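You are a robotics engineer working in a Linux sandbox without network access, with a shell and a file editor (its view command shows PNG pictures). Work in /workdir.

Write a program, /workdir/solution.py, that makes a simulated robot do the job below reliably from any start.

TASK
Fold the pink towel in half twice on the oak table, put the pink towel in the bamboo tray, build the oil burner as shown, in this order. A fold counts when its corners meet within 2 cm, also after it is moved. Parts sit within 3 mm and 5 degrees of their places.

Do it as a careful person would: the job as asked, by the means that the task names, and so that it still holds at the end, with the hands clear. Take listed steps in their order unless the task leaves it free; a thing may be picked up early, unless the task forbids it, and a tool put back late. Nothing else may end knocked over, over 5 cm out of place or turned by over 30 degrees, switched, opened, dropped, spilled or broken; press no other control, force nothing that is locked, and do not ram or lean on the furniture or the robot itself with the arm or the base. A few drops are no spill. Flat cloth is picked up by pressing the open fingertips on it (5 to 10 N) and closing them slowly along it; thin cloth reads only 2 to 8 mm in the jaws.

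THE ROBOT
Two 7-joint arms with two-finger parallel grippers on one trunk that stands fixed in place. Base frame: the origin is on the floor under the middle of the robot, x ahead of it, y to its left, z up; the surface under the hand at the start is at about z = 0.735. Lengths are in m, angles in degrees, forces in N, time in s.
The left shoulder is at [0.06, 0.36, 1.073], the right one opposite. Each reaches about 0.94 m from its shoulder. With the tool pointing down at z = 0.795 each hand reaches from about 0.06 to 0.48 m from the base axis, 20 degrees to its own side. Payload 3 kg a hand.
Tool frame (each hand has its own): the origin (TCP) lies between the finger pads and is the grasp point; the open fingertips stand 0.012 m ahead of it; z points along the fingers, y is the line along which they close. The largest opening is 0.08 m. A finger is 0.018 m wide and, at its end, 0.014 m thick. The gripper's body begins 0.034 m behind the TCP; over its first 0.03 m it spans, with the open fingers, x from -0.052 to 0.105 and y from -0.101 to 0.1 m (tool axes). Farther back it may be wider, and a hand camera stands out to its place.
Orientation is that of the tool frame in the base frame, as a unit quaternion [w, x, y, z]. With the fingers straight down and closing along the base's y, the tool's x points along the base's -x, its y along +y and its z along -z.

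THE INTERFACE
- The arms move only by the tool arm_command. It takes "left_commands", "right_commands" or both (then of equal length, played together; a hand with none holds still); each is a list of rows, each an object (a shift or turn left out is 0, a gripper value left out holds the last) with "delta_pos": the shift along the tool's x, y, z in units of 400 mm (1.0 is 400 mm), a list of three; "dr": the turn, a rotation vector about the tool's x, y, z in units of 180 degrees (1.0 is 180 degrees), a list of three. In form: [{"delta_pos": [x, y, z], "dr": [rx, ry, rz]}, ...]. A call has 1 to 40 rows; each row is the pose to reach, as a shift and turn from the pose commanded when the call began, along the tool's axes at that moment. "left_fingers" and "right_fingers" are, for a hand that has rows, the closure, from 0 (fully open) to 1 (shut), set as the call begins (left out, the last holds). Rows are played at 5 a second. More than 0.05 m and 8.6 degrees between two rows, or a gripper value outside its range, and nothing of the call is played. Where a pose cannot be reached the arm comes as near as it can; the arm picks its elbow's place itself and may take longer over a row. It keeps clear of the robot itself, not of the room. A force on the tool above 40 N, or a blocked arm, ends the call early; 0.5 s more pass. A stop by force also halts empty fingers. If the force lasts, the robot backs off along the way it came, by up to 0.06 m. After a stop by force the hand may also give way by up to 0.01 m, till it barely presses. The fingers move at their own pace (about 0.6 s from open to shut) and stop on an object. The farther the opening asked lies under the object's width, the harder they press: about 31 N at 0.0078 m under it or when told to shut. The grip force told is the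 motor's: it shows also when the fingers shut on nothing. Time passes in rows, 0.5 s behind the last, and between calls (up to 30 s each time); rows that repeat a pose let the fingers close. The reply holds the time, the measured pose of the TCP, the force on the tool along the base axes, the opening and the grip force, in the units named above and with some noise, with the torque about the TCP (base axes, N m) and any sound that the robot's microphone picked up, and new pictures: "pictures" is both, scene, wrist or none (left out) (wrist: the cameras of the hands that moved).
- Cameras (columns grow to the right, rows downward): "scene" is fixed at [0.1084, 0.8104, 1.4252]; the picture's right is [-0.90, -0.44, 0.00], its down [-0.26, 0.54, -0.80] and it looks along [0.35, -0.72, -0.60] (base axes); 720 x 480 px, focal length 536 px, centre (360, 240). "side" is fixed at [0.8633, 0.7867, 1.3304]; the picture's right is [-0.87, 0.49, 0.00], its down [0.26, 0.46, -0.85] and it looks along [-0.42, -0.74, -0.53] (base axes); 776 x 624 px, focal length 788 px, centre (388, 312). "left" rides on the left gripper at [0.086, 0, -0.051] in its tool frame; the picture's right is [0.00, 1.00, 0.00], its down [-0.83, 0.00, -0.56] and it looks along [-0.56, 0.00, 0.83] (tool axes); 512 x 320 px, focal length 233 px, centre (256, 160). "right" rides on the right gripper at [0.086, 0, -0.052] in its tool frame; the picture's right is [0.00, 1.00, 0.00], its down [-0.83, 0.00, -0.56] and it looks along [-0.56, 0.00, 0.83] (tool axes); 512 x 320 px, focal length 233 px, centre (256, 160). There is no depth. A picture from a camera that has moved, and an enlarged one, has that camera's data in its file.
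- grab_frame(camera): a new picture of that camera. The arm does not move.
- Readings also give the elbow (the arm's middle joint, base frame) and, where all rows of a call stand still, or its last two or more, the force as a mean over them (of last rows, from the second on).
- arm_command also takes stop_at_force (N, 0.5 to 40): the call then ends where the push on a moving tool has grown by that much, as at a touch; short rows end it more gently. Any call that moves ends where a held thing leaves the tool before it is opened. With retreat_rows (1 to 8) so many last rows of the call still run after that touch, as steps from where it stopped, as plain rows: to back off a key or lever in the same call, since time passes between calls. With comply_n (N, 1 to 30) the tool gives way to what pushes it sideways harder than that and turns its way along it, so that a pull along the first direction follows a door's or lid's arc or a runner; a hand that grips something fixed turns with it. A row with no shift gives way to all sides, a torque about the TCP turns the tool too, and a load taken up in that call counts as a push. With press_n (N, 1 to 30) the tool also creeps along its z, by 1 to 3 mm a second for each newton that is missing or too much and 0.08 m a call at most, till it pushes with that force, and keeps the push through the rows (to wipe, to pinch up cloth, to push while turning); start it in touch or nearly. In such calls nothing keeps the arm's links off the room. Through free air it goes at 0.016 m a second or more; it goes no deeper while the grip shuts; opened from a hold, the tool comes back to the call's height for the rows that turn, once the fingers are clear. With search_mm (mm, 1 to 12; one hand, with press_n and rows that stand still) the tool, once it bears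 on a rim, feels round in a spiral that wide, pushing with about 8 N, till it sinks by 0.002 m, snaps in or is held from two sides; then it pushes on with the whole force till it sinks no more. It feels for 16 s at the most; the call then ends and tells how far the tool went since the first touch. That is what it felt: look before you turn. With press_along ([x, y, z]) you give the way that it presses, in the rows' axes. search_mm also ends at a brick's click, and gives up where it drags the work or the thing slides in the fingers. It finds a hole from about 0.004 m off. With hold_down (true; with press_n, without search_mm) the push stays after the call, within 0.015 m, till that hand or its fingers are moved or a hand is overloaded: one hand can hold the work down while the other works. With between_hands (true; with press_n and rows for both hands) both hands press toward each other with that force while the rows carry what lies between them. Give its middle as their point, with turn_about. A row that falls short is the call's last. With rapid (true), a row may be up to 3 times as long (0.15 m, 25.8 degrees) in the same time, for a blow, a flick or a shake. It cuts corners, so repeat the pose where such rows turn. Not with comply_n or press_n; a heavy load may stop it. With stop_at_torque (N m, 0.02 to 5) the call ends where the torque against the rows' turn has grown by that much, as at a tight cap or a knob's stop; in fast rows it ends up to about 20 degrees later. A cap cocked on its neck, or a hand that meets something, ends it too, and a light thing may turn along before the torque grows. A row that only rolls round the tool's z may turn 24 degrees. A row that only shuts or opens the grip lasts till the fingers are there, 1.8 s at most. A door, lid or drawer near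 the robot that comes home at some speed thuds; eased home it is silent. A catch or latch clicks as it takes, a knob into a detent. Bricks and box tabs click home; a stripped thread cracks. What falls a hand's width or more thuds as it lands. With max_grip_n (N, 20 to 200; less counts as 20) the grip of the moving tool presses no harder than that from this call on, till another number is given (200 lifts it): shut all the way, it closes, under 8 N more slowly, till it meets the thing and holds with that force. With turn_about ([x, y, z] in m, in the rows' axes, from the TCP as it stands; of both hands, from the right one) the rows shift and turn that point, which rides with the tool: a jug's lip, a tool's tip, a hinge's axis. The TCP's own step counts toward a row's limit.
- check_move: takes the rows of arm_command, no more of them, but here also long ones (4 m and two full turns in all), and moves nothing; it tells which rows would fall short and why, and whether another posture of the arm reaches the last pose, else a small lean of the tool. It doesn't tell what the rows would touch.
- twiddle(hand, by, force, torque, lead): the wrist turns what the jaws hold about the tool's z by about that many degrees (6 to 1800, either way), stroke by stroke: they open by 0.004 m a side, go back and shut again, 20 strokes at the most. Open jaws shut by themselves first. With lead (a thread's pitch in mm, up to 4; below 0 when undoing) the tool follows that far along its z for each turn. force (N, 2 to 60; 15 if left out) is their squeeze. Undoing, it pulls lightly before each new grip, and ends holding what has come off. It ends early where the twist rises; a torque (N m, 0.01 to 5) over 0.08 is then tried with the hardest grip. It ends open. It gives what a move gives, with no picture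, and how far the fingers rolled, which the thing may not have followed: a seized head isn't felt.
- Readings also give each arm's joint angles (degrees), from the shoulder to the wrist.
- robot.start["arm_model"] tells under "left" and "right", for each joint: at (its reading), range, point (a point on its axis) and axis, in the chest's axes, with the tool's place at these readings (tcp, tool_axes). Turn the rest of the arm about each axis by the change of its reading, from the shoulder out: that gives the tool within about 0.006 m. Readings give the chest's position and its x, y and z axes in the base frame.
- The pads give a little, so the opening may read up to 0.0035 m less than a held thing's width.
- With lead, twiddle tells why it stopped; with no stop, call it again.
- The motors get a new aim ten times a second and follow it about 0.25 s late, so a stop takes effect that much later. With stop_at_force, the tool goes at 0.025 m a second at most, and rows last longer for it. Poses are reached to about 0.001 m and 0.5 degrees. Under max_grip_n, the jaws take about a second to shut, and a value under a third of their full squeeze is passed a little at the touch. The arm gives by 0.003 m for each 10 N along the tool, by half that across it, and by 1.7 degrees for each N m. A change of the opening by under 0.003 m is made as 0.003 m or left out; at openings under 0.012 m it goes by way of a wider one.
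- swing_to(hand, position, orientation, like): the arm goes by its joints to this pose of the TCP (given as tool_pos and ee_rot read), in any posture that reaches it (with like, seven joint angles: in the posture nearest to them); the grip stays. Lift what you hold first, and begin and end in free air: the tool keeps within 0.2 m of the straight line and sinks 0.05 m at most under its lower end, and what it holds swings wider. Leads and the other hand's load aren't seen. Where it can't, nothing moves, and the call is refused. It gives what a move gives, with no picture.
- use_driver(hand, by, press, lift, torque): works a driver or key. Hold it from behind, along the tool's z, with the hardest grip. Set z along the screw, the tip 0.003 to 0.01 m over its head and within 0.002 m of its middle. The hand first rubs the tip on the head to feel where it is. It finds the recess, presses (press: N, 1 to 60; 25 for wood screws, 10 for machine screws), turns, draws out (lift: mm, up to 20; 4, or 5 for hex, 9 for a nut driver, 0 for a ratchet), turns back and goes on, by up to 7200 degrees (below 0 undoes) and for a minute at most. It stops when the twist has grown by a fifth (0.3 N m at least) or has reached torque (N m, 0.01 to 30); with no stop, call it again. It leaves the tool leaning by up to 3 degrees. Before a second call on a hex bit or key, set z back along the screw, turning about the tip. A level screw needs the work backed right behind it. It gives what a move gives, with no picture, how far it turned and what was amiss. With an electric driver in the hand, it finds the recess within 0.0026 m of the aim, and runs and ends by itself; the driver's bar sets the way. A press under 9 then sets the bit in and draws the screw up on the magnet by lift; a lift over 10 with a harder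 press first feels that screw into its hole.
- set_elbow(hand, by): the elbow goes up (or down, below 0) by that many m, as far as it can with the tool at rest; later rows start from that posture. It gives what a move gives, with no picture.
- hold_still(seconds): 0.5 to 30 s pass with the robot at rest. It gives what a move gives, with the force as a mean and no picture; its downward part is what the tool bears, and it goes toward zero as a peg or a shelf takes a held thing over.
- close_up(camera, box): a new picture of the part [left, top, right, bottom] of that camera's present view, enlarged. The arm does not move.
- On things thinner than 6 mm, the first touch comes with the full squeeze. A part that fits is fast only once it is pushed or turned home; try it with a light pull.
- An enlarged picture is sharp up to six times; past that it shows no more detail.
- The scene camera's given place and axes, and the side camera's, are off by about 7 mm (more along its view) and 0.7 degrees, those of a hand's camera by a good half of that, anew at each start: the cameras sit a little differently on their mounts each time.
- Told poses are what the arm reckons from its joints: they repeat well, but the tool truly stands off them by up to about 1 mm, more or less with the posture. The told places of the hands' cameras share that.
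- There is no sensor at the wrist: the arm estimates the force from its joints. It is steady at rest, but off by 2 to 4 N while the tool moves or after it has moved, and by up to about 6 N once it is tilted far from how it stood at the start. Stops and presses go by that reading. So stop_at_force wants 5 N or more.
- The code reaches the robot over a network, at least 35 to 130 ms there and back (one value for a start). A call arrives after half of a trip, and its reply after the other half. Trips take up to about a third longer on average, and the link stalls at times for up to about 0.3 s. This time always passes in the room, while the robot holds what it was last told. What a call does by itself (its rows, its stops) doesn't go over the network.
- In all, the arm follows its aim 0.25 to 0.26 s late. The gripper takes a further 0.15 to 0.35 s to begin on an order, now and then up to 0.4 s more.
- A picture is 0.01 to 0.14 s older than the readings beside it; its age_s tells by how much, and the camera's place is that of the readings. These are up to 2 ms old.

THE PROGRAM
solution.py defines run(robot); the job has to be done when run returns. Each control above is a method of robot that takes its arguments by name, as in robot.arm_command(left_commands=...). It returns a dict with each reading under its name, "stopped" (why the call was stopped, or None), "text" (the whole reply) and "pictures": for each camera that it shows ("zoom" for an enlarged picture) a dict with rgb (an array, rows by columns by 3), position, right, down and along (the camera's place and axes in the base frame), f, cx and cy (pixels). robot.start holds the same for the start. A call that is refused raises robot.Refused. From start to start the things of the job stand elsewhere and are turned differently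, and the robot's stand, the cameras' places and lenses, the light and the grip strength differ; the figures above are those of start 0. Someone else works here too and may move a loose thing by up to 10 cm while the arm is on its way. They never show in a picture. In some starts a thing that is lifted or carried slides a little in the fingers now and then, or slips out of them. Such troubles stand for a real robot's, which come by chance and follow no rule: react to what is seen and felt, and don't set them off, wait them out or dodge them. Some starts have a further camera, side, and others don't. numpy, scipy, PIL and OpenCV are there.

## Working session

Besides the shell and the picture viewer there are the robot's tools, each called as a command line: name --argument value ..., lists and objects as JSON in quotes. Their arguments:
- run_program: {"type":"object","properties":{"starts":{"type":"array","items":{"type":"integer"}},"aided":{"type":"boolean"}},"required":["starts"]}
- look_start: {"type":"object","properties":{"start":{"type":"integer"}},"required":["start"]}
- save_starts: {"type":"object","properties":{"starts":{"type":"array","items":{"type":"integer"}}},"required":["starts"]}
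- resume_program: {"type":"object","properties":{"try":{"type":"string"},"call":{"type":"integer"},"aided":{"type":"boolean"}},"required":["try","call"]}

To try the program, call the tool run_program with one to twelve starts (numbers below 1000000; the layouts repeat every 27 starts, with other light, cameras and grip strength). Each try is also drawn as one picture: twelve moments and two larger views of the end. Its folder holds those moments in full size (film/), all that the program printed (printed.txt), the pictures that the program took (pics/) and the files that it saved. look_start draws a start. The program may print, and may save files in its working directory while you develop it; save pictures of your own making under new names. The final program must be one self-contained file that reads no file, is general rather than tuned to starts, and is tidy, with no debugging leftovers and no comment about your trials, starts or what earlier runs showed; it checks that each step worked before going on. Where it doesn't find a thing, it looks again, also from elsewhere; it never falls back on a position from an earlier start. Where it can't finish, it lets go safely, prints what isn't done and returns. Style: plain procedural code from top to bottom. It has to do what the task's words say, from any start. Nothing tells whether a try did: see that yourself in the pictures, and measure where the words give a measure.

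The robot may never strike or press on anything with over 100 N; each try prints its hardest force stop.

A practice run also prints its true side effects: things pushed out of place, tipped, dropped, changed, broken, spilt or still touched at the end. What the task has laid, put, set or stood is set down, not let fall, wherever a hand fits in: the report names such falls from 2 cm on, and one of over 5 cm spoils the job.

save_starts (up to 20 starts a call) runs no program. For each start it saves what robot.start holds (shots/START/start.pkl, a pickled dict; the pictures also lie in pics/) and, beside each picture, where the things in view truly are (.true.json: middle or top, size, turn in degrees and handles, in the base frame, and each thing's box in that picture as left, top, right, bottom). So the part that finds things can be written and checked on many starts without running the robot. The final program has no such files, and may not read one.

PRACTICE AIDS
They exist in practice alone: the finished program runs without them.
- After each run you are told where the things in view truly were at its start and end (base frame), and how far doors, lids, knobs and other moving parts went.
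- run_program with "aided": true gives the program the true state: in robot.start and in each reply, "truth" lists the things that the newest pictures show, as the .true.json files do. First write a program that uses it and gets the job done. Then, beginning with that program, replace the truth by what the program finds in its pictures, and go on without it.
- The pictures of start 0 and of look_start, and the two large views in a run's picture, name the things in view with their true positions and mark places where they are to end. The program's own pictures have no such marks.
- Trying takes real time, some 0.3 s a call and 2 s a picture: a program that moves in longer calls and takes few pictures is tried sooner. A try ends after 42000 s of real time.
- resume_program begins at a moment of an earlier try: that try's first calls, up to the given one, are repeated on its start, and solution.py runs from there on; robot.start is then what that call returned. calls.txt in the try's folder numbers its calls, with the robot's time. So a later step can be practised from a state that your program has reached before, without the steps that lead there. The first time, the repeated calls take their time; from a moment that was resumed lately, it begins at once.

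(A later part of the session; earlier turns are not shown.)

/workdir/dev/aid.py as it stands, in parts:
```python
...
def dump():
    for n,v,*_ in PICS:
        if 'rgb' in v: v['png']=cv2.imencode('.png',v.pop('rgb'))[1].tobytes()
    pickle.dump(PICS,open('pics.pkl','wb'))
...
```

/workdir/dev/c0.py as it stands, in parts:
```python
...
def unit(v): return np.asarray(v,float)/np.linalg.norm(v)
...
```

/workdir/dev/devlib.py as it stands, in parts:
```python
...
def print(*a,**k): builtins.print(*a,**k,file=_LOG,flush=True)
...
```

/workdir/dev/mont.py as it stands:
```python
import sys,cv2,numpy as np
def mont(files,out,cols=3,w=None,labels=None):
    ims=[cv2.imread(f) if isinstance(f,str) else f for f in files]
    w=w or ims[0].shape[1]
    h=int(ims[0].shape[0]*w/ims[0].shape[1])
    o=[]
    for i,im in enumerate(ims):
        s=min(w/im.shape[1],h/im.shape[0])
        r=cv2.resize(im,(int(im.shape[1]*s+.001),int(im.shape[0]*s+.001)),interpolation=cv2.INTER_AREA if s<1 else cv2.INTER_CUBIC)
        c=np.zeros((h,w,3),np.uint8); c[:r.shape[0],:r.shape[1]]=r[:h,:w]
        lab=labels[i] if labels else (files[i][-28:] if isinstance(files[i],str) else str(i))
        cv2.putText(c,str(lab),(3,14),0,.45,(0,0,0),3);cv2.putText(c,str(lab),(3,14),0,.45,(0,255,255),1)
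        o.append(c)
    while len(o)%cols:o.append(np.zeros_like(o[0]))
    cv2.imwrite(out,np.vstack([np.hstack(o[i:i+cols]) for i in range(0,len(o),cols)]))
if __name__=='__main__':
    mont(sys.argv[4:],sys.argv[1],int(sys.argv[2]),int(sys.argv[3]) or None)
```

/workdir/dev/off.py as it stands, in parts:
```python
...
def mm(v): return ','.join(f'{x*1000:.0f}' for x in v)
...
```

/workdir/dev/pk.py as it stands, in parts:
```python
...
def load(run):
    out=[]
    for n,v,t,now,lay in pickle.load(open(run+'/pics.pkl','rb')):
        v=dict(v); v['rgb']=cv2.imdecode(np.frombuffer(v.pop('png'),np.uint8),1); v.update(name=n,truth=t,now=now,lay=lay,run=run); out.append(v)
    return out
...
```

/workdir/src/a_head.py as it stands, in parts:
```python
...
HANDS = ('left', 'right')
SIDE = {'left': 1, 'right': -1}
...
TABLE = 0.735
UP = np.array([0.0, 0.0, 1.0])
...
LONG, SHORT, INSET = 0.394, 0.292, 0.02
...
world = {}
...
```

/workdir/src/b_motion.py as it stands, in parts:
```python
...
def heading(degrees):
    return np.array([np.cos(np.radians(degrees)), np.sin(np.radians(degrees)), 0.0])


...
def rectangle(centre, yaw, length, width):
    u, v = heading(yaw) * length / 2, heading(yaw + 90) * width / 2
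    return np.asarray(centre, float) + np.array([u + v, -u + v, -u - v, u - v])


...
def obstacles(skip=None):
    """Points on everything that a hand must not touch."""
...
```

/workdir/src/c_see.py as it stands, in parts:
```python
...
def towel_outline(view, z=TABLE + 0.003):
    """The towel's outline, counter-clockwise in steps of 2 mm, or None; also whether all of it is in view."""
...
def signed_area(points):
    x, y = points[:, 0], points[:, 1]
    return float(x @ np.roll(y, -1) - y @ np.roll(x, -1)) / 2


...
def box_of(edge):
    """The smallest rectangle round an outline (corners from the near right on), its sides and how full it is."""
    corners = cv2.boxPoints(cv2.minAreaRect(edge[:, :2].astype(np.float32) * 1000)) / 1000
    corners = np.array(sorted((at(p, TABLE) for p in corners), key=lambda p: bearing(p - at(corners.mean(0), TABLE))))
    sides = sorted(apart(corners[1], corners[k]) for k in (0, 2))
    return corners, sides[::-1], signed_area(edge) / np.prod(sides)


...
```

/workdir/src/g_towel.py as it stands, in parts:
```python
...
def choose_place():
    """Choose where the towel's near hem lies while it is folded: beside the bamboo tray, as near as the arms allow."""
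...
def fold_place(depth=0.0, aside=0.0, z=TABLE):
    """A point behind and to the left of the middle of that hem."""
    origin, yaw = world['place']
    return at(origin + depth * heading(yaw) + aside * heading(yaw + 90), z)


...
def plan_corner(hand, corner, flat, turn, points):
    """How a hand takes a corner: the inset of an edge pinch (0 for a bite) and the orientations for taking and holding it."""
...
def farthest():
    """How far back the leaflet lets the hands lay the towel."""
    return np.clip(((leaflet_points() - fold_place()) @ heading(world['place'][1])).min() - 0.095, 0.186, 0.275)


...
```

```bash
cd /workdir && cat src/d_fit.py src/f_parts.py; cat dev/tt.py; cat dev/nob.py; ls runs | tail -15
```

```text
# ---------------------------------------------------------------- fitting shapes to edges

def channel(view, weights):
    """A mix of the colours, smoothed a little."""
    return cv2.GaussianBlur(view['rgb'].astype(np.float32) @ np.array(weights, np.float32), (0, 0), 0.6)


def circle(centre, radius, count=40):
    """Points of a level circle and its direction at each; a radius under 0 makes it a hole."""
    out = ring((0, 0, 0), 1, count)
    return centre + abs(radius) * out, np.sign(radius) * np.cross(UP, out)


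def line(a, b, count=12):
    return np.linspace(a, b, count), np.tile(unit(np.subtract(b, a)), (count, 1))


def joined(*curves):
    return tuple(np.concatenate(part) for part in zip(*curves))


def rounded(centre, yaw, length, width, radius):
    """The outline of a level rectangle with round corners."""
    corners, curves = rectangle(centre, yaw, length - 2 * radius, width - 2 * radius), []
    for k in range(4):
        out = np.array([heading(yaw + 90 * k + angle) for angle in np.linspace(0, 90, 2 + int(radius / 0.004))])
        a, b = corners[k], corners[(k + 1) % 4]
        curves += [(a + radius * out, np.cross(UP, out)),
                   line(a + radius * out[-1], b + radius * out[-1], int(apart(a, b) / 0.007))]
    return joined(*curves)


def cylinder(foot, radius, low, high, eye):
    """What is seen of an upright cylinder: the near arc of its foot, its two sides and its top."""
    toward = bearing(eye - foot)
    half = np.degrees(np.arccos(min(radius / max(apart(eye, foot), 1e-6), 0.99)))
    near = np.array([heading(toward + angle) for angle in np.linspace(-half, half, 14)])
    arc, count = foot + UP * low + radius * near, 2 + int((high - low) / 0.004)
    return [(arc, np.cross(UP, near)), *(line(p, p + UP * (high - low), count) for p in arc[[0, -1]]),
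            circle(foot + UP * high, radius)]


def tones(view):
    """The picture on a log scale, with NaN where the fingers or parts in the way hide it."""
    image = np.log(cv2.GaussianBlur(view['rgb'].astype(np.float32), (0, 0), 0.6) + 25)
    if 'gap' in view:
        hidden = finger_mask(view).astype(np.uint8)
        for kind, foot in view.get('in the way', []):
            ends = [ring(foot + UP * z, PARTS[kind]['radius'] + 0.003) for z in (0.006, PARTS[kind]['height'])]
            fill_hull(hidden, view, np.concatenate(ends))
        image[hidden > 0] = np.nan
    return image


def edge_score(view, image, edges, span, shifts=ORIGIN):
    """How well the picture's edges follow the curves (0 to 1), for each shift of them."""
    points, along = edges
    tangent = project(view, points + 1e-4 * along) - project(view, points)
    tangent *= span / np.linalg.norm(tangent, axis=1, keepdims=True)
    pixels = project(view, points + shifts)
    across, beside = (np.linalg.norm(sample(image, pixels - d) - sample(image, pixels + d), axis=-1)
                      for d in (tangent[:, ::-1] * (1, -1), tangent))
    fit = (across - beside) / np.sqrt(across ** 2 + beside ** 2 + 0.15 ** 2)
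    return np.nansum(fit, -1) / np.sqrt(len(points) * np.maximum(np.isfinite(fit).sum(-1), 1))


def shift_grid(reach, rise=0.0):
    steps, levels = np.arange(-reach, reach + 1e-5, 0.001), np.arange(-rise, rise + 1e-5, 0.001)
    return np.stack(np.meshgrid(steps, steps, levels), -1).reshape(-1, 1, 3)


def climb(score, start, steps):
    """The parameters near start with the best score, and that score."""
    best = optimize.minimize(lambda x: -score(start + x * steps), np.zeros(len(steps)), method='Nelder-Mead', options=dict(
        initial_simplex=np.vstack([np.zeros(len(steps)), np.eye(len(steps))]), xatol=0.03, fatol=1e-3))
    return start + best.x * steps, -best.fun


def fit_shape(view, shape, place, reach, yaws=(0,)):
    """Fit shape(place, yaw) to a picture, within reach of a place. Returns the place, the yaw and the score."""
    image, shifts = tones(view), shift_grid(reach)
    scores = np.array([edge_score(view, image, shape(place, yaw), 1.5, shifts) for yaw in yaws])
    turn, shift = np.unravel_index(np.argmax(scores), scores.shape)
    best, score = climb(lambda x: edge_score(view, image, shape(at(x, place[2]), x[2]), 0.8),
                        at(place + shifts[shift, 0], yaws[turn]), np.array([0.0007, 0.0007, 0.7]))
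    return at(best, place[2]), best[2], score


def part_edges(kind, foot, eye):
    if kind == 'tealight':
        return circle(foot + UP * 0.016, 0.019)
    if kind == 'dish':
        return joined(*cylinder(foot, 0.0288, 0.0075, 0.021, eye))
    if kind == 'chimney':
        return joined(*cylinder(foot, 0.029, 0, 0.068, eye), circle(foot + UP * 0.068, 0.0248))
    return joined(*cylinder(foot, 0.0122, 0.0005, 0.033, eye)[:3], *cylinder(foot, 0.0094, 0.045, 0.0603, eye)[1:])


def fit_part(view, kind, foot, reach):
    foot, _, score = fit_shape(view, lambda place, yaw: part_edges(kind, place, view['position']), foot, reach)
    return foot, score


def base_edges(centre, yaw):
    return joined(rounded(centre, yaw, 0.17, 0.0796, 0.0375), circle(centre, -0.0297),
                  *(circle(centre + side * 0.06 * heading(yaw), -0.0132, 24) for side in (-1, 1)))


def pad_edges(opening):
    """The outlines of the two dark finger pads in the tool frame."""
    edges = np.array([[(9, 1, 9.4), (9, 6, 9.4)], [(9, 9.2, 7.4), (9, 8.6, -4.1)], [(7, 8.6, -5.1), (-7, 8.6, -5.1)],
                      [(-9, 6, -5.1), (-9, 1, -5.1)], [(0, -3.7, 0.5), (2, -3.7, 3)]]) / 1000 + (0, opening / 2, 0)
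    return joined(*(line(b, a, 8) for a, b in edges), *(line(a, b, 8) for a, b in edges * (1, -1, 1)))


def mounted(picture, tool, mount):
    """The picture of a hand's camera, placed by the tool's pose and the camera's mount (x, y, z, roll)."""
    p, R = tool
    along = unit([-0.5623, 0, 0.8269])
    right = Rotation.from_rotvec(along * mount[3]).apply([0, 1, 0])
    return dict(picture, tool=tool, position=p + R @ mount[:3], along=R @ along, right=R @ right, down=R @ np.cross(along, right))


def fit_mount(picture, opening):
    """Where the camera sits on its hand, from the place of the finger pads in its picture, and the fit's score."""
    image, edges, tool = tones(picture), pad_edges(opening), (ORIGIN, np.eye(3))
    shifts = shift_grid(0.014, 0.014)
    scores = edge_score(mounted(picture, tool, np.r_[CAMERA, 0]), image, edges, 1.5, shifts)
    return climb(lambda mount: edge_score(mounted(picture, tool, mount), image, edges, 0.8),
                 np.r_[CAMERA - shifts[np.argmax(scores), 0], 0], np.array([0.0005, 0.0005, 0.0005, 0.005]))


# ---------------------------------------------------------------- searching the table

def table_map(z):
    x, y = np.meshgrid(np.arange(0.1, 1.2, CELL), np.arange(-0.8, 0.8, CELL), indexing='ij')
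    return np.stack([x, y, np.full_like(x, z)], -1)


def hidden_mask(view):
    """The pixels that show the fingers or the leaflet."""
    mask = finger_mask(view).astype(np.uint8)
    if 'leaflet' in world:
        sheet = leaflet_points(0.01)
        sheet = sheet[(sheet - view['position']) @ view['along'] > 0.02]
        if len(sheet):
            fill_hull(mask, view, sheet)
    return mask > 0


def from_above(views, weights, z):
    """A colour mix of each view as a map of the level z; NaN where the view shows nothing of it."""
    grid = table_map(z)
    return np.array([sample(np.where(hidden_mask(view), np.nan, channel(view, weights)), project(view, grid)) for view in views])


def seen_mean(maps):
    return np.nansum(maps, 0) / np.maximum(np.isfinite(maps).sum(0), 1)


def match(maps, shape, yaws=(0,)):
    """For each place on the map, how well the maps fall across the outline shape(yaw), and the best yaw."""
    slopes = np.array([np.gradient(cv2.GaussianBlur(level, (5, 5), 0.9)) for level in maps])
    slopes = seen_mean(slopes / np.sqrt((slopes ** 2).sum(1, keepdims=True) + 3 ** 2)).astype(np.float32)
    scores = []
    for yaw in yaws:
        points, along = shape(yaw)
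        cells = np.round(points[:, :2] / CELL).astype(int)
        half = np.abs(cells).max(0)
        kernel = np.zeros((*(2 * half + 1), 2), np.float32)
        np.add.at(kernel, tuple((cells + half).T), np.cross(UP, along)[:, :2] / len(points))
        scores.append(sum(cv2.filter2D(slopes[k], -1, kernel[..., k], borderType=cv2.BORDER_CONSTANT) for k in (0, 1)))
    return np.max(scores, 0), np.array(yaws, float)[np.argmax(scores, 0)]


def find_shape(views, weights, z, shape, yaws=(0,), depth=0.0):
    """The place, yaw and score of the best match of a level outline, at least this far behind the table's front."""
    score, yaw = match(from_above(views, weights, z), shape, yaws)
    grid = table_map(z)
    if 'front' in world:
        score[~on_table(grid) | (grid[..., 0] < world['front'] + depth)] = -1
    best = np.unravel_index(np.argmax(score), score.shape)
    return grid[best], yaw[best], score[best]


def table_edges(yaw):
    """The table's front edge and the near halves of its sides, round the middle of the front edge."""
    a, b, c, d = np.array([(0.4, 0.61, 0), (-0.01, 0.61, 0), (-0.01, -0.61, 0), (0.4, -0.61, 0)])
    return joined(line(a, b, 40), line(b, c, 80), line(c, d, 40))


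def leaflet_edge(yaw):
    return line(0.21 * heading(yaw + 90), -0.21 * heading(yaw + 90), 60)


def tray_edges(yaw):
    return rounded(ORIGIN, yaw, 0.27, 0.22, 0.012)


def bamboo_edges(yaw):
    inner, along = rounded(ORIGIN, yaw, 0.268, 0.214, 0.01)
    return joined(rounded(ORIGIN, yaw, 0.284, 0.23, 0.015), (inner, -along))
# ---------------------------------------------------------------- handling the burner's parts

def grip_point(kind, foot, R):
    """Where the hand holds an upright part; a tilted hand holds it higher, to keep its fingertips clear."""
    shape = PARTS[kind]
    return foot + UP * (shape['height'] - shape['depth'] + 0.012 * (abs(R[2, 2]) - 1) + 0.009 * abs(R[2, 0]))


def jaws(kind, play_room):
    return min(0.08, 2 * (PARTS[kind]['held'] + play_room))


def best_yaw(hand, kind, foot, pitch, opening, points):
    """The orientation with the most room round a part, as (merit, orientation); the merit is below 0 if there is none."""
    options = [(-1, None)]
    for yaw in SIDE[hand] * np.arange(-220, 101, 10):
        R = down(yaw, pitch)
        p = grip_point(kind, foot, R)
        if max(strain(hand, p + UP * z, R) for z in (0, 0.06, 0.12)) < 0.005:
            room = min(clearance(p + UP * z, R, opening, points) for z in (0, 0.03, 0.06))
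            options.append((-1 if room < 0.003 else 0.01 + min(room, 0.015) - abs(yaw + 40 * SIDE[hand]) * 2e-5 - abs(pitch) * 1e-4, R))
    return max(options, key=lambda option: option[0])


def plan_carry(part, goal):
    """A hand and its orientations for picking a part up and for setting it down at the goal, or None."""
    kind, points = part['kind'], obstacles(part)
    for hand in HANDS:
        plans = []
        for pitch in (0, 10, -10, 20, -20, 30, -30, 40):
            pick = best_yaw(hand, kind, part['foot'], pitch, jaws(kind, 0.012), points)
            put = best_yaw(hand, kind, goal, pitch, jaws(kind, 0.006), points)
            if min(pick[0], put[0]) > 0:
                plans.append((pick[0] + put[0], pick[1], put[1]))
        if plans:
            return hand, *max(plans, key=lambda plan: plan[0])[1:]
    return None


def holds(hand, kind):
    return abs(gap(hand) - 2 * PARTS[kind]['held'] + 0.0015) < 0.004


def pick_up(part, hand, R):
    """Look closely at a part and grip it. False if it is not where it was."""
    kind = part['kind']
    park(OTHER[hand])
    travel({hand: (grip_point(kind, part['foot'], R) + UP * 0.06, R)}, 0.9, {hand: jaws(kind, 0.012)}, rest=1)
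    foot, score = fit_part(snap(hand, 'pre ' + kind), kind, part['foot'], 0.014)
    note_fit('pre', kind, foot, score)  # DEV
    if score < 0.42:
        return False
    part['foot'], p = foot, grip_point(kind, foot, R)
    if move({hand: (p + UP * 0.035, R)}) and move({hand: (p, R)}, step=0.005, stop_at_force=8):
        foot, score = fit_part(snap(hand, 'at ' + kind), kind, foot, 0.002)
        note_fit('at', kind, foot, score)  # DEV
        if score > 0.35 and apart(foot, p) < 0.004:
            stay([hand], 1, {hand: 0}, max_grip_n=20)
            if holds(hand, kind):
                return True
            stay([hand], 1, {hand: jaws(kind, 0.012)})
    rise([hand], 0.06)
    return False


def set_down(part, hand, R, foot, seated):
    """Lower the held part till it bears, feel for its seat if it stands high, and let go. Notes whether it sank home."""
    p = grip_point(part['kind'], foot, R)
    if move({hand: (p + UP * 0.015, R)}, step=0.01, rest=1):
        move({hand: (p - UP * 0.004, R)}, step=0.0015, stop_at_force=5)
    note_depth(hand, p)  # DEV
    if seated and pose(hand)[0][2] > p[2] + 0.003 and holds(hand, part['kind']):
        stay([hand], 3, press_n=6, search_mm=5, press_along=(R.T @ -UP).tolist())
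        note_depth(hand, p)  # DEV
    part.update(foot=at(pose(hand)[0], foot[2]), home=seated and pose(hand)[0][2] < p[2] + 0.0035)
    stay([hand], 1, {hand: jaws(part['kind'], 0.006)})
    rise([hand], 0.05)


def carry(part, goal, seated=False):
    """Take a part to the place goal(). False if there is no way to; after a mishap the parts are found anew."""
    plan = plan_carry(part, goal())
    if plan is None:
        return False
    hand, pick, put = plan
    kind = part['kind']
    note_plan(part, plan)  # DEV
    if pick_up(part, hand, pick):
        over = grip_point(kind, goal(), put) + UP * 0.03
        if travel({hand: (over, put)}, pose(hand)[0][2] + 0.025, rest=1, load=part) and holds(hand, kind):
            if not seated or find_seat(part, hand, put, goal):
                set_down(part, hand, put, goal(), seated)
                return True
        let_go(hand)
    find_parts()
    return True


def let_go(hand):
    """Open a hand, after lowering what it holds till it bears."""
    if 0.0015 < gap(hand) < 0.07 and state['now'][hand + '_grip_force'] > 8:
        p, R = pose(hand)
        move({hand: (at(p, TABLE + 0.015), R)}, step=0.003, stop_at_force=6)
    stay([hand], 1, {hand: min(0.08, gap(hand) + 0.02)})
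    rise([hand], 0.05)


def free_spots(part, beyond):
    """Places left of y = beyond where a part can wait, the nearest first."""
    radius, points = PARTS[part['kind']]['radius'], obstacles(part)
    points = points[points[:, 2] < 0.83]
    others = [other['foot'] for other in world['parts'] if other is not part]
    spots = [np.array([world['front'] + depth, world['middle'] + across, 0.0])
             for depth in np.arange(0.08, 0.5, 0.02) for across in np.arange(0.0, 0.55, 0.02)]
    spots = [at(p, level_at(p)) for p in spots
             if p[1] > beyond and strain('left', at(p, 0.83), down(-40)) == 0
             and np.linalg.norm((points - p)[:, :2], axis=1).min() > radius + 0.014
             and inside(p, *world['base'], 0.17, 0.08) < -radius - 0.04 and all(apart(p, foot) > 0.085 for foot in others)]
    return sorted(spots, key=lambda p: apart(p, part['foot']))


def set_aside(part, beyond):
    if not any(carry(part, lambda: spot) for spot in free_spots(part, beyond)[:40:3]):
        raise Trouble('the ' + part['kind'] + ' cannot be moved')


def make_room():
    """Move the parts that stand where the towel and the hands that fold it have to go."""
    def limit(part):
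        shape = PARTS[part['kind']]
        return fold_place()[1] + LONG / 2 + shape['radius'] + (0.145 if shape['height'] > 0.03 else 0.04)

    for _ in range(12):
        in_the_way = [part for part in world['parts'] if part['foot'][1] < limit(part)
                      and part['foot'][0] - PARTS[part['kind']]['radius'] < fold_place()[0] + 0.33]
        if not in_the_way:
            return
        part = max(in_the_way, key=lambda part: part['foot'][1])
        set_aside(part, limit(part) + 0.01)
    raise Trouble('no room could be made for the towel')


# ---------------------------------------------------------------- building the burner

def seat_for(kind):
    """Where the foot of the next part of this kind belongs."""
    centre, yaw = world['base']
    if kind != 'bottle':
        return centre + UP * (0.0545 if kind == 'dish' else -0.006)
    taken = sum(part['built'] and part['kind'] == 'bottle' for part in world['parts'])
    return centre + (-0.06 if taken else 0.06) * heading(yaw) - UP * 0.006


def fit_base(view, part=None):
    """Refine the base's place from a picture, leaving out what the parts hide. True if it is seen there."""
    view = dict(view, **{'in the way': [(other['kind'], other['foot']) for other in world['parts'] if other['built'] or other is part]})
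    centre, yaw, score = fit_shape(view, base_edges, world['base'][0], 0.012, world['base'][1] + np.arange(-6, 7, 3))
    note_base(centre, yaw, score)  # DEV
    if score > 0.5:
        move_base(centre, yaw)
    return score > 0.25


def inspect_base(hand, part=None):
    """Look at the base from its long side, searching for it if it has moved. Returns the picture."""
    for _ in range(3):
        centre, yaw = world['base']
        yaws = sorted((yaw + 90 + turn for turn in (-360, -180, 0, 180)), key=lambda yaw: abs(yaw + 40 * SIDE[hand]))[:2]
        view = look_at(hand, centre, 0.2, 'base', [yaw + turn for turn in (0, 30, -30) for yaw in yaws], (0, -10, 45, -20))
        if fit_base(view, part):
            return view
        views = [view, look_at(hand, centre, 0.36, 'base')]
        move_base(*find_shape(views, TEAL, centre[2], lambda yaw: base_edges(ORIGIN, yaw), np.arange(-90, 90, 3))[:2])
    raise Trouble('the base of the oil burner was not found')


def find_seat(part, hand, R, goal):
    """With a part held over its seat, check the base's place once more and follow it. False if the part is lost."""
    kind = part['kind']
    part['foot'] = pose(hand)[0] - grip_point(kind, ORIGIN, R)
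    if fit_base(snap(hand, 'over ' + kind), part):
        return True
    inspect_base(hand)
    return travel({hand: (grip_point(kind, goal(), R) + UP * 0.03, R)}, 0.85, rest=1, load=part) and holds(hand, kind)


def sits(view, part, seat):
    """Whether a part sank home and is seen in its place. All but the tealight have a seat that centres them."""
    foot, score = fit_part(view, part['kind'], seat, 0.012)
    note_fit('seated', part['kind'], foot, score, seat)  # DEV
    return part.get('home') and score > 0.3 and apart(foot, seat) < (0.0025 if part['kind'] == 'tealight' else 0.006)


def build_in(kind):
    """Put one part of this kind in its place on the base and see that it sits."""
    for _ in range(6):
        part = min((part for part in world['parts'] if part['kind'] == kind and not part['built']),
                   key=lambda part: apart(part['foot'], seat_for(kind)))
        if not carry(part, lambda: seat_for(kind), seated=True):
            set_aside(part, -1)
        view = inspect_base('left', part)
        if any(part is other for other in world['parts']) and sits(view, part, seat_for(kind)):
            part.update(foot=seat_for(kind), built=True)
            return
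    raise Trouble('the ' + kind + ' does not sit in its place')


def build_burner():
    find_parts()
    inspect_base('left')
    for kind in ORDER:
        build_in(kind)


# tt.py GLOB [maxchars] : very terse towel log
import sys,glob,re
for r in sorted(glob.glob('/workdir/runs/'+sys.argv[1])):
    o=[]
    for l in open(r+'/log.txt'):
        l=l.strip()
        if m:=re.search(r'@(\d+) t=\S+ spread: open (\S+)',l): o.append(f'\n@{m[1]} S{m[2][1:]}')
        if m:=re.search(r'hem \S+ \S+ \S+ len (\d+) q \S+ \S+ (\S\S)',l): o.append(m[2]+m[1])
        if m:=re.search(r'one (\w) \S+ dir \S+ (true (\d+))?',l): o.append(f'1{m[1]}({m[3]})')
        if m:=re.search(r'(bite|edge|gather) gap (\S+)',l):
            if not 2.5<float(m[2])<6.5 or m[1]=='gather': o.append(m[1][0]+m[2])
        if m:=re.search(r'@(\d+) taut (\d+)',l): o.append(f'T{m[2]}')
        if m:=re.search(r'tips (.*)',l): o.append('<'+m[1].replace('0.','.')+'>')
        if l.startswith('half') and 'None' in l: o.append('half?')
        if m:=re.search(r'@(\d+) (STRIP|PACKET|TRAY|BEFORE) (.*?)( \| at.*)?$',l): o.append(f"{'' if m[2]=='BEFORE' else chr(10)}@{m[1]} {m[2][:3]} {m[3].replace('spread ','')}")
        if m:=re.search(r'box (\S+) fill (\S+)',l): o.append(f'[{m[1]} {m[2][1:]}]')
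        if m:=re.search(r'\[@(\d+) (.*)\]',l):
            k='slip' if 'left the tool' in l else 'MEET' if 'meet' in l else 'LIM' if 'reach' in l else 'F40' if 'force on' in l else 'STOP:'+m[2][:40]
            o.append(f'!{k}@{m[1]}')
        if (m:=re.search(r'MISS (\S+)',l)) and float(m[1])>2: o.append('m'+m[1])
        if l.startswith('ACT'): o.append(l[4:])
        if m:=re.search(r'spot D (\d+) room (\S+)',l): o.append(f'D{m[1]}/{m[2]}')
        if m:=re.search(r'(\w+) seat off (\S+) q (\S+)( true: tilt (\S+) foot (\S+) r (\d+))?',l): o.append(f'{m[1][:4]}:{m[2]}/{m[3][1:]}'+(f'({m[5]},{m[6][2:]},{m[7]})' if m[4] else ''))
        if m:=re.search(r'(pre|at) (\w+) q (\S+) err (\S+)',l): o.append(f'{m[1]}-{m[2][:4]}{m[3][1:]}/{m[4]}')
        if m:=re.search(r'est (\d+) true (\S+)',l): o.append(f'est{m[1]}')
        if m:=re.search(r'bamboo (\S+) (\S+) q (\S+)',l):
            if max(abs(int(x)) for x in m[1].split(','))>5 or float(m[3])<.4: o.append(f'bam{m[1]}/{m[3]}')
        if m:=re.search(r'unwind (\w)',l): o.append('U'+m[1])
        if l.startswith(('END','Not','Trace','NOTE')) or 'Error' in l: o.append('\n'+l)
    o=[x for k,x in enumerate(o) if k==0 or re.sub(r'@\d+','',x)!=re.sub(r'@\d+','',o[k-1])]
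    print('==',r.split('/')[-1],' '.join(o)[:int(sys.argv[2]) if len(sys.argv)>2 else 1500])
def build_burner(): pass
074_start45
074_start52
074_start64
075_start30
075_start31
075_start33
075_start36
075_start39
075_start41
075_start43
075_start44
075_start45
075_start47
075_start49
075_start53
```

```bash
cd /workdir && cp -r src tmp/src_075 && cat dev/m7.py && cat dev/off.py && cat dev/devlib.py 2>/dev/null | head -40; cat dev/mk.sh
```

```text
exec(open('/workdir/dev/off.py').read())
exec(open('/workdir/src/f_parts.py').read())
exec(open('/workdir/src/g_towel.py').read())
def note_hem(score,a,b,plans,qa,qb): out.append(''.join('-' if not p else 'P' if p[1] else 'B' for p in plans.values()))
def rel(p): o,y=world['place']; return [(np.array(p)-o)@heading(y),(np.array(p)-o)@heading(y+90)]
_h=has_room
def has_room(hand,p,R,points,opening=.05):
    openings=(opening,opening/2,0)
    r=_h(hand,p,R,points,opening)
    if not r: why.append(f"hit {[mm(np.r_[rel(q),q[2]]) for q in points if apart(q,p)<.2 and min(clearance(p,R,o,q[None]) for o in openings)<=.002][:1]} yaw {yaw_of(hand,R):.0f} {hand[0]} {mm(rel(p))} table {int(on_table(p))} strain {strain(hand,at(p,.79),R):.3f} clear {min(clearance(p,R,o,points) for o in openings):.3f}")
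    return r
for pat in sys.argv[1:]:
  for r in sorted(glob.glob('/workdir/runs/'+pat)):
    for v in load(r):
        if v['name']!='spread': continue
        world.clear(); world.update(v['lay']['world']); state['now']=v['now']; out=[]; why=[]
        edge=towel_outline(v)[0]
        if edge is None: continue
        spread=signed_area(edge) > 0.62 * LONG * SHORT
        if not spread: continue
        plan_hem(edge,spread)
        if why: print(r[-11:],v['lay']['call'],out,mm(world['place'][0]),round(world['place'][1]),'far',mm([farthest()]),*why[:3],sep=' | ')
# offline access to the solution's parts
import sys,glob; sys.path.insert(0,'/workdir/dev')
from pk import load
from mont import mont
from layouts import LAYOUTS
for f in sorted(glob.glob('/workdir/src/[a-e]_*.py')): exec(compile(open(f).read(),f,'exec'))
def mm(v): return ','.join(f'{x*1000:.0f}' for x in v)
def mm1(v): return ','.join(f'{x*1000:.1f}' for x in v)
KIND={'unlit tealight':'tealight','burner chimney':'chimney','oil dish':'dish','geranium oil bottle':'bottle'}
def prep(v):
    h=v['hand']; state['now']=v['now']
    if 'tool' not in v: v['tool']=pose(h); v['gap']=gap(h)
    for k in('position','right','down','along'): v[k]=np.array(v[k],float)
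    L=LAYOUTS[v['lay']['n']]; b=[t for t in L if t['name']=='bamboo tray'][0]; b=np.array(b.get('top') or b['centre'])
    world.update(bamboo=(at(b,.755),0),front=b[0]-.2,middle=b[1]+.345); return v
def views(pat,*names):
    for r in sorted(glob.glob('/workdir/runs/'+pat)):
        try: V=load(r)
        except FileNotFoundError: continue
        for v in V:
            if not names or v['name'].startswith(names): yield prep(v)
def bgr(v): return v['rgb'][:,:,::-1].copy()
def draw(im,v,P,col=(255,0,0),closed=True):
    cv2.polylines(im,[((project(v,P)-.5)*16).round().astype(np.int32)],closed,col,1,cv2.LINE_AA,4)
def label(im,v,P,s,col=(255,0,0)):
    u,w=project(v,P); cv2.circle(im,(int(u),int(w)),3,col,1); cv2.putText(im,s,(int(u)+4,int(w)),0,.4,col)
def tag(v): return v['run'].split('/')[-1].replace('_start','/')+' '+v['name']

def true_of(v,name):
    return [t for t in LAYOUTS[v['lay']['n']] if t['name']==name]
_M={}
def calibrated(V):
    out=[]
    for v in V:
        k=(v['run'],v['hand'])
        if k not in _M:
            m,q=fit_mount({k:x for k,x in v.items() if k!='gap'},v['gap']); _M[k]=m
            if q<.4: print('weak mount',k,q)
        out.append(mounted(v,v['tool'],_M[k]))
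    return out
import builtins, pickle, time, copy, traceback, warnings
_LOG=open('log.txt','w')
def print(*a,**k): builtins.print(*a,**k,file=_LOG,flush=True)
def mm(v): return ','.join(f'{x*1000:.0f}' for x in v)
def mm1(v): return ','.join(f'{x*1000:.1f}' for x in v)
def extra(r): return ' '.join(l for l in r['text'].split('\n') if not l.startswith(('left_','right_','chest','t:','left joints','right joints','head pan','stops so far')))
def log_reply(r,options={}):
    import re
    e=re.sub(r'stops so far: \d+, the hardest at \d+ N','',extra(r)).strip().replace('; the commanded pose is now the measured one','').replace(' (the readings are from after the stop)','')
    if e and not ('stop_at_force' in options and 'limit' not in e and 'left the tool' not in e and 'reach' not in e): print(f"  [@{state.get('calls')} {e[:250]}]")
KIND={'unlit tealight':'tealight','burner chimney':'chimney','oil dish':'dish','geranium oil bottle':'bottle'}
#!/bin/bash
cd /workdir; cat src/a_head.py dev/devlib.py "$@" > solution.py; python3 -c "import ast;ast.parse(open('/workdir/solution.py').read())"
```

```bash
cd /workdir && cat > dev/p1.py <<'E'
# per layout: for which hem depths can the left/right corner be pinched
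exec(open('/workdir/dev/off.py').read())
exec(open('/workdir/src/f_parts.py').read())
exec(open('/workdir/src/g_towel.py').read())
import pickle,os
if os.path.exists('/workdir/tmp/worlds.pkl'): W=pickle.load(open('/workdir/tmp/worlds.pkl','rb'))
else:
    W={}
    for r in sorted(glob.glob('/workdir/runs/0[67]*'),reverse=True):
        n=int(r.split('start')[1])%27
        if n in W: continue
        try: P=pickle.load(open(r+'/pics.pkl','rb'))
        except Exception: continue
        for p in P:
            if p[0]=='spread' and 'world' in p[4] and 'tray' in p[4]['world']: W[n]=p[4]['world']; break
    pickle.dump(W,open('/workdir/tmp/worlds.pkl','wb'))
def rel(p): o,y=world['place']; return [(np.array(p)-o)@heading(y),(np.array(p)-o)@heading(y+90)]
if __name__=='__main__':
  for n in sorted(W):
    world.clear(); world.update(W[n]); choose_place(); pts=obstacles(); yaw=world['place'][1]
    o=''
    for hand in HANDS:
        for d in np.arange(-.03,.101,.005):
            c=(fold_place(d,SIDE[hand]*LONG/2),-SIDE[hand]*heading(yaw+90),heading(yaw))
            p=plan_corner(hand,c,True,yaw,pts)
            o+=('|' if abs(d)<1e-6 else '')+('-' if not p else 'B' if not p[1] else 'P' if p[1]<.025 else 'Q')
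        o+='  '
    T=rectangle(*world['tray'],.27,.22); T=sorted([rel(p) for p in T],key=lambda p:p[1])[:2]
    print(f"{n:2d}",o,mm(world['place'][0][:2]),round(yaw),'front',mm([world['front']]),'far',mm([farthest()]),'tray',*map(mm,T))
E
python3 dev/p1.py
```

```text
 1 PPPPPP|PPPPPPPPPPPPPPPPPPPPP  PPPPPP|PPPPPPPPPPPPPPPPPPPPP   340,-9 2 front 248 far 234 tray 241,243 -29,252
 2 PPPPPP|PPPPPPPPPPPPPPPPPPPPP  PPPPPP|PPPPPPPPPPPPPPPPPPPPP   380,-109 2 front 348 far 241 tray 305,243 35,254
 3 PPPPPP|PPPPPPPPPPPPPPPPPPPPP  PPPPPP|PPPPPPPPPPPPPPPPPPPPP   471,-59 0 front 446 far 275 tray 357,177 90,215
 4 PPPPPP|PPPPPPPPPPPPPPPPPPPPP  PPPPPP|PPPPPPPPPPPPPPPPPPPPP   469,-107 0 front 444 far 275 tray 301,171 45,254
 5 PPPPPP|PPPPPPQQQQQQQQQQQQQQQ  PPPPPP|PPPPPPPPPPPPPPPPPPPPP   379,-109 3 front 346 far 275 tray 328,121 67,189
 6 PPPPPP|PPPPPPPPPPPPPPPQ-----  PPPPPP|PPPPPPPPPPPPPPPPPPPPP   378,-107 3 front 344 far 275 tray 132,141 390,221
 8 PPPPPP|PPPPPPPPPPPPPPPPPPPPP  PPPPPP|PPPPPPPPPPPPPPPPPPPPP   349,-59 7 front 296 far 268 tray 298,217 30,251
 9 PPPPPP|PPPPPPPPB------------  PPPPPP|PPPPPPPPPPPPPPPPPPPPP   364,-109 7 front 296 far 241 tray 349,121 82,165
10 PPPPPP|PPPPPPPPPPPPPPPPPPPPP  PPPPPP|PPPPPPPPPPPPPPPPPPPPP   369,-7 0 front 344 far 247 tray 32,247 302,247
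11 PPPPPP|PPPPPPPPPPPPPPPPPPPPP  PPPPPP|PPPPPPPPPPPPPPPPPPPPP   365,-111 7 front 298 far 211 tray 307,221 40,265
12 PPPPPP|PPPPPPPPPPPPPPQQQQQQQ  PPPPPP|PPPPPPPPPPPPPPPPPPPPP   419,-61 0 front 394 far 263 tray 311,159 44,197
13 PPPPPP|PPPPPPPPPPPPPPPPPPPPP  PPPPPP|PPPPPPPPPPPPPPPPPPPPP   469,-109 0 front 444 far 275 tray 52,250 322,260
14 PPPPPQ|--------------PPPPPPP  PPPPPP|PPPPPPPPPPPPPPPPPPPPP   344,43 -7 front 298 far 275 tray 47,139 314,179
15 PPPPPP|PPPPPPPPPPPPPPPPPPPPP  PPPPPP|PPPPPPPPPPPPPPPPPPPPP   421,-61 0 front 396 far 275 tray 304,155 61,273
16 PPPPPP|PPPPPPPPPPPPPPPPPPPPP  PPPPPP|PPPPPPPPPPPPPPPPPPPPP   379,-107 2 front 346 far 275 tray 352,262 115,391
17 PPPPPP|PPPPPPPPPPPPPPPPPPPPP  PPPPPP|PPPPPPPPPPPPPPPPPPPPP   379,-107 2 front 346 far 243 tray 298,224 29,236
18 PPPPPP|PPPPPPPPPPPPPPPPPPPPP  PPPPPP|PPPPPPPPPPPPPPPPPPPPP   349,-59 7 front 246 far 202 tray 228,204 -40,238
20 PPPPPP|PPPPPPPPPPPPPPPPPPPPP  PPPPPP|PPPPPPPPPPPPPPPPPPPPP   379,-109 3 front 346 far 251 tray 105,257 373,292
22 PPPPPP|PPPPPPPPPPPPPPPPPPPPP  PPPPPP|PPPPPPPPPPPPPPPPPPPPP   471,-111 0 front 446 far 275 tray 52,188 321,207
23 PPPPPP|PPPPPPPPPPPPPPPPPPPPP  PPPPPP|PPPPPPPPPPPPPPPPPPPPP   379,-105 2 front 348 far 275 tray 302,240 33,250
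25 PPPPPP|PPPPPPPPPPPPPPPPPPPPP  PPPPPP|PPPPPPPPPPPPPPPPPPPPP   340,-9 2 front 246 far 203 tray 314,231 54,305
26 PPPPPP|PPPPPPPPPPPPPPPPPPPPP  PPPPPP|PPPPPPPPPPPPPPPPPPPPP   421,-61 0 front 396 far 261 tray 371,191 105,238
```

```bash
cd /workdir && grep -h -o -E "  [lr] \[[-0-9, ]+\] @[0-9]+ (edge|bite|gather) gap [0-9.]+|  [lr] \[[-0-9, ]+\]   unwind" runs/07[2-5]*/log.txt | sed -E 's/@[0-9]+ //' | awk '{print}' | sort -t, -k5,5n | awk 'NR<=14 || NR%6==0' | head -50; python3 - <<'E'
import pickle,glob
s=pickle.load(open(sorted(glob.glob('/workdir/shots/*/start.pkl'))[0],'rb'))
for j in s['arm_model']['left']['joints'] if 'joints' in s['arm_model']['left'] else []: print(j)
print(s['arm_model']['left'].keys() if hasattr(s['arm_model']['left'],'keys') else '')
E
python3 dev/tt.py '075_start41' 2500 | sed -E 's/<[^>]*> //g'
```

```text
  l [18, 24, -6, 149, -111, -2, 23]   unwind
  r [1, 22, 8, 152, -108, 3, 17] edge gap 0.0
  r [18, 22, -12, 152, -108, -2, 45] edge gap 4.2
  r [21, 24, -13, 149, -104, -4, 29] edge gap 5.2
  l [27, 23, 0, 151, -84, 3, 19] edge gap 4.1
  r [50, 23, -20, 153, -76, -4, 16] edge gap 2.9
  l [19, 26, 14, 146, -70, 11, 14] edge gap 1.5
  l [23, 25, 14, 146, -70, 11, 21] edge gap 3.2
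  l [20, 27, 16, 144, -69, 12, 15] edge gap 2.3
  l [30, 24, -9, 150, -67, -2, -6] edge gap 4.4
  l [15, 27, 16, 143, -66, 12, 8] edge gap 0.0
  r [48, 28, -39, 158, -65, -17, -12] edge gap 0.0
  l [49, 23, -16, 153, -63, -3, 7] edge gap 4.4
  l [22, 27, 13, 142, -62, 11, 4] edge gap 0.0
  l [49, 23, -14, 153, -60, -1, 11] edge gap 4.4
  l [33, 26, 5, 143, -54, 8, -1] edge gap 2.0
  r [-152, -48, 136, 117, 54, 39, -167] bite gap 9.6
dict_keys(['at', 'range', 'point', 'axis', 'slides', 'tcp', 'tool_axes'])
== 075_start41 
@70 S.32 --249 BB190 1l(55) 1r(3) T443 1r(2) T434 1l(3) T431 1r(2) T479 1l(1) T351 
@191 S.86 -B402 1r(51) g4.0 1l(3) T479 1l(2) T301 1r(6) T480 1r(2) T350 
@282 S.84 PP401 Ul 
@300 S.84 BP401 T357 
@335 S.98 -P404 1r(44) g0.0 
@356 S.96 -P395 1r(51) g0.0 
@373 S.96 1r(52) g4.2 1l(0) T480 1l(25) T306 1r(3) T480 1r(1) T344 
@467 S.81 -P411 -P399 1r(51) g1.5 
@478 S.79 -B392 -P412 1r(53) g1.8 
@493 S.79 1r(52) g3.6 1l(3) T479 1l(1) T312 
NOTE cap 
END t 1126.2 calls 544
```

```bash
cd /workdir && cat > dev/p2.py <<'E'
# strip statistics against true offsets
exec(open('/workdir/dev/off.py').read())
exec(open('/workdir/src/g_towel.py').read())
def rel(p): o,y=world['place']; return np.array([(np.array(p)-o)@heading(y),(np.array(p)-o)@heading(y+90)])
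rows=[]
for pat in sys.argv[1:]:
  for r in sorted(glob.glob('/workdir/runs/'+pat)):
    prev=''
    try: V=load(r)
    except Exception: continue
    for v in V:
        if v['name']=='strip' and prev in('after1','half','before1') and v.get('truth'):
            world.clear(); world.update(v['lay']['world'])
            t=[x for x in v['truth'] if x['name']=='pink towel']
            edge,whole=towel_outline(v,TABLE+.006)
            if t and whole:
                c=np.array(t[0]['own_corners']); l=np.argsort(c[:,1]); o=sorted(l[:2],key=lambda k:c[k,2])+sorted(l[2:],key=lambda k:-c[k,2]); q=np.array([rel(p) for p in c])
                L,R=q[o[2]]-q[o[3]],q[o[1]]-q[o[0]]
                box,sides,fill=box_of(edge); al=unit(box[3]-box[0]); bk=np.cross(al,UP)
                s=(edge-box[0])@al; w=[np.ptp(edge[abs(s-x*sides[0])<.006]@bk) for x in(.1,.3,.5,.7,.9)]
                rows.append((max(np.linalg.norm(L),np.linalg.norm(R)),f"{r[-11:-8]}/{r[-2:]} L {mm(L):8s} R {mm(R):8s} box {mm(sides)} {fill:.2f} area {signed_area(edge)*1e4:.0f} w {mm(w)}"))
        prev=v['name']
for e,s in sorted(rows): print(f'{e*1000:.0f}',s)
E
python3 dev/p2.py '07[45]*'
```

```text
6 074/40 L 2,-6     R 0,5      box 406,152 0.97 area 598 w 148,150,151,151,150
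9 074/32 L 6,-7     R 3,4      box 415,155 0.95 area 612 w 150,153,152,151,152
10 075/47 L -0,-10   R 2,-3     box 409,155 0.95 area 601 w 147,150,152,152,150
11 075/31 L 2,-11    R 2,-3     box 411,154 0.96 area 604 w 147,151,152,151,151
12 074/40 L 4,-11    R -2,0     box 410,153 0.96 area 604 w 148,149,152,151,150
12 075/44 L -1,-12   R 6,-1     box 417,152 0.96 area 610 w 148,149,149,150,152
12 075/36 L -3,-12   R 7,-3     box 418,152 0.95 area 604 w 150,151,151,149,145
13 074/31 L 8,-10    R -1,-4    box 410,155 0.96 area 608 w 148,151,153,154,152
13 074/33 L -13,1    R 4,-1     box 422,154 0.91 area 589 w 149,150,140,138,146
13 075/30 L 0,-13    R 2,-4     box 418,153 0.95 area 608 w 147,147,150,150,150
13 074/29 L -1,-13   R -2,-1    box 415,153 0.96 area 607 w 149,147,149,153,152
13 074/33 L 1,-13    R -4,-2    box 418,154 0.94 area 604 w 149,146,148,150,153
15 074/39 L 7,-13    R 3,-1     box 420,156 0.94 area 616 w 149,149,151,152,154
15 074/64 L 7,-13    R 5,-6     box 412,153 0.97 area 611 w 150,152,153,153,151
16 075/39 L -4,-15   R 11,-7    box 423,157 0.93 area 616 w 150,149,150,151,150
16 075/30 L 2,-16    R 0,-3     box 408,154 0.96 area 604 w 147,151,151,153,149
17 074/30 L 0,-17    R 3,-5     box 414,153 0.96 area 606 w 147,149,153,152,150
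17 075/33 L -2,-17   R 5,-11    box 426,160 0.90 area 612 w 148,148,149,150,153
17 075/53 L -2,-17   R -4,-8    box 418,153 0.94 area 602 w 151,143,149,149,150
19 074/45 L 3,-18    R 8,-3     box 422,151 0.95 area 608 w 148,148,149,150,149
20 075/53 L 0,-20    R 9,-10    box 419,156 0.94 area 614 w 151,149,150,152,149
20 074/36 L -8,-9    R -20,-0   box 422,148 0.91 area 569 w 133,136,141,143,147
21 075/39 L 10,-18   R 1,-4     box 422,151 0.94 area 602 w 145,148,150,149,147
21 075/45 L -2,-21   R 2,-8     box 422,151 0.95 area 607 w 148,148,151,150,150
22 075/36 L -16,-13  R -22,-0   box 430,146 0.91 area 571 w 132,136,141,145,141
24 075/43 L -17,-17  R -22,-7   box 421,146 0.92 area 564 w 132,136,141,145,140
25 075/43 L -13,-12  R -25,1    box 418,148 0.91 area 562 w 133,133,140,145,145
25 075/33 L -20,-12  R -24,-10  box 430,146 0.90 area 568 w 132,134,141,142,144
31 074/30 L -12,-10  R -31,4    box 420,145 0.93 area 562 w 135,135,141,144,143
33 075/49 L -27,-19  R -13,-13  box 431,146 0.91 area 575 w 138,132,138,139,139
35 075/39 L -31,-16  R 18,-20   box 431,157 0.89 area 602 w 149,154,153,142,142
```

```bash
cd /workdir && cat > dev/p3.py <<'E'
# one line per folding cycle: strip, packet(s), first tray
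import sys,glob,re
for r in sorted(sum((glob.glob('/workdir/runs/'+p) for p in sys.argv[1:]),[])):
    o='';tr=0
    for l in open(r+'/log.txt'):
        if m:=re.search(r'STRIP (.*)',l):
            if 'P ' in o: print(o)
            o=f"{r.split('/')[-1].replace('_start','/')} {m[1]}"; tr=0
        if m:=re.search(r'ACT op (.*)',l): o+=' op'+m[1][-1]
        if m:=re.search(r'PACKET spread (\d+) z\d+: (.*) \|',l): o+=f' | P {m[1]}: {m[2]}'
        if m:=re.search(r'TRAY spread (\d+) z\d+: (.*) \|',l):
            tr+=1
            if tr==1: o+=f' | T {m[1]}: {m[2]}'
        if (m:=re.search(r'est (\d+)',l)) and tr<2: o+=' e'+m[1]
    if 'P ' in o: print(o)
E
python3 dev/p3.py '07[45]*'
```

```text
075/30 L 0,-13 R 2,-4 op4 | P 24: 2,-5 12,-21 10,-15 e24 | P 28: 3,-7 8,-21 14,-24 e8 | T 20: -4,-5 -3,-20 -7,-9 e40
075/30 L 2,-16 R 0,-3 op4 | P 17: -1,-2 11,-4 14,6 e19 | T 15: -2,-2 0,-2 1,13 e20
075/31 L 2,-11 R 2,-3 op5 | P 18: 2,-4 14,-11 9,0 e20 | P 5: -4,3 -1,0 -1,5 e8 | P 7: -2,0 -3,-2 -2,5 e11 | T 17: 6,-12 3,-17 -4,-8 e13
075/33 L -2,-17 R 5,-11 op4 | P 15: 5,-7 7,-13 2,-1 e15 | T 16: -1,-9 -3,-10 -8,5 e20
075/33 L -20,-12 R -24,-10 op4 | P 30: -22,-11 -17,-24 -3,-10 e24 | T 27: -26,1 -26,-6 -13,5 e20
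075/36 L -16,-13 R -22,-0 op4 | P 75: -1,-1 -6,-6 59,31 e38
075/36 L -3,-12 R 7,-3 op4 | P 11: 8,-3 6,-10 8,-2 e12 | T 17: 6,-1 -2,-8 -3,9 e16
075/39 L 20,18 R 1,-4 op4 | P 30: -1,-4 23,14 8,-1 e28 | T 192: -128,-143 -115,-121 -124,-138
075/39 L -4,-15 R 11,-7 op4 | P 16: 9,-5 4,-4 10,11 e18 | T 20: 5,-9 1,-11 2,9 e24
075/39 L -2,-21 R 18,-19 op4 | P 25: 17,-1 4,3 7,22 | P 25: 17,-1 4,3 7,22 e31 | T 28: 8,-3 -3,-8 -5,20 e38
075/43 L -13,-12 R -25,1 op5 | P 38: -26,2 -9,-12 -38,3 e12 | T 54: -37,1 -22,-14 -54,-6 e45
075/43 L -17,-17 R -22,-7 op5 | P 27: -19,-10 -13,-18 -24,-11 e25 | T 40: 12,-28 16,-37 -13,-24 e39
075/44 L -1,-12 R 6,-1 op5 | P 13: 4,-4 7,-11 6,2 e17 | P 14: 3,-8 2,-14 2,-1 e14 | T 20: 2,-7 1,-18 -3,2 e24
075/45 L -2,-21 R 2,-8 op4 | P 14: 1,-8 3,-11 -3,1 e11 | T 16: -3,-5 -2,-10 -5,6 e19
075/47 L -0,-10 R 2,-3 op5 | P 11: -0,-3 7,-5 3,5 e11 | P 8: 1,-5 -0,-6 1,2 e10 | T 15: 3,-4 -3,-1 1,11 e23
075/53 L 0,-20 R 9,-10 op5 | P 18: 7,-8 13,-13 5,-4 e20 | T 10: 2,-9 1,-9 -3,0 e10
075/53 L -2,-17 R -4,-8 op5 | P 15: -6,-6 3,-15 3,-3 e17 | P 15: -10,-6 -7,-13 -6,0 e17 | T 24: -3,-17 -2,-24 -4,-5 e24
```

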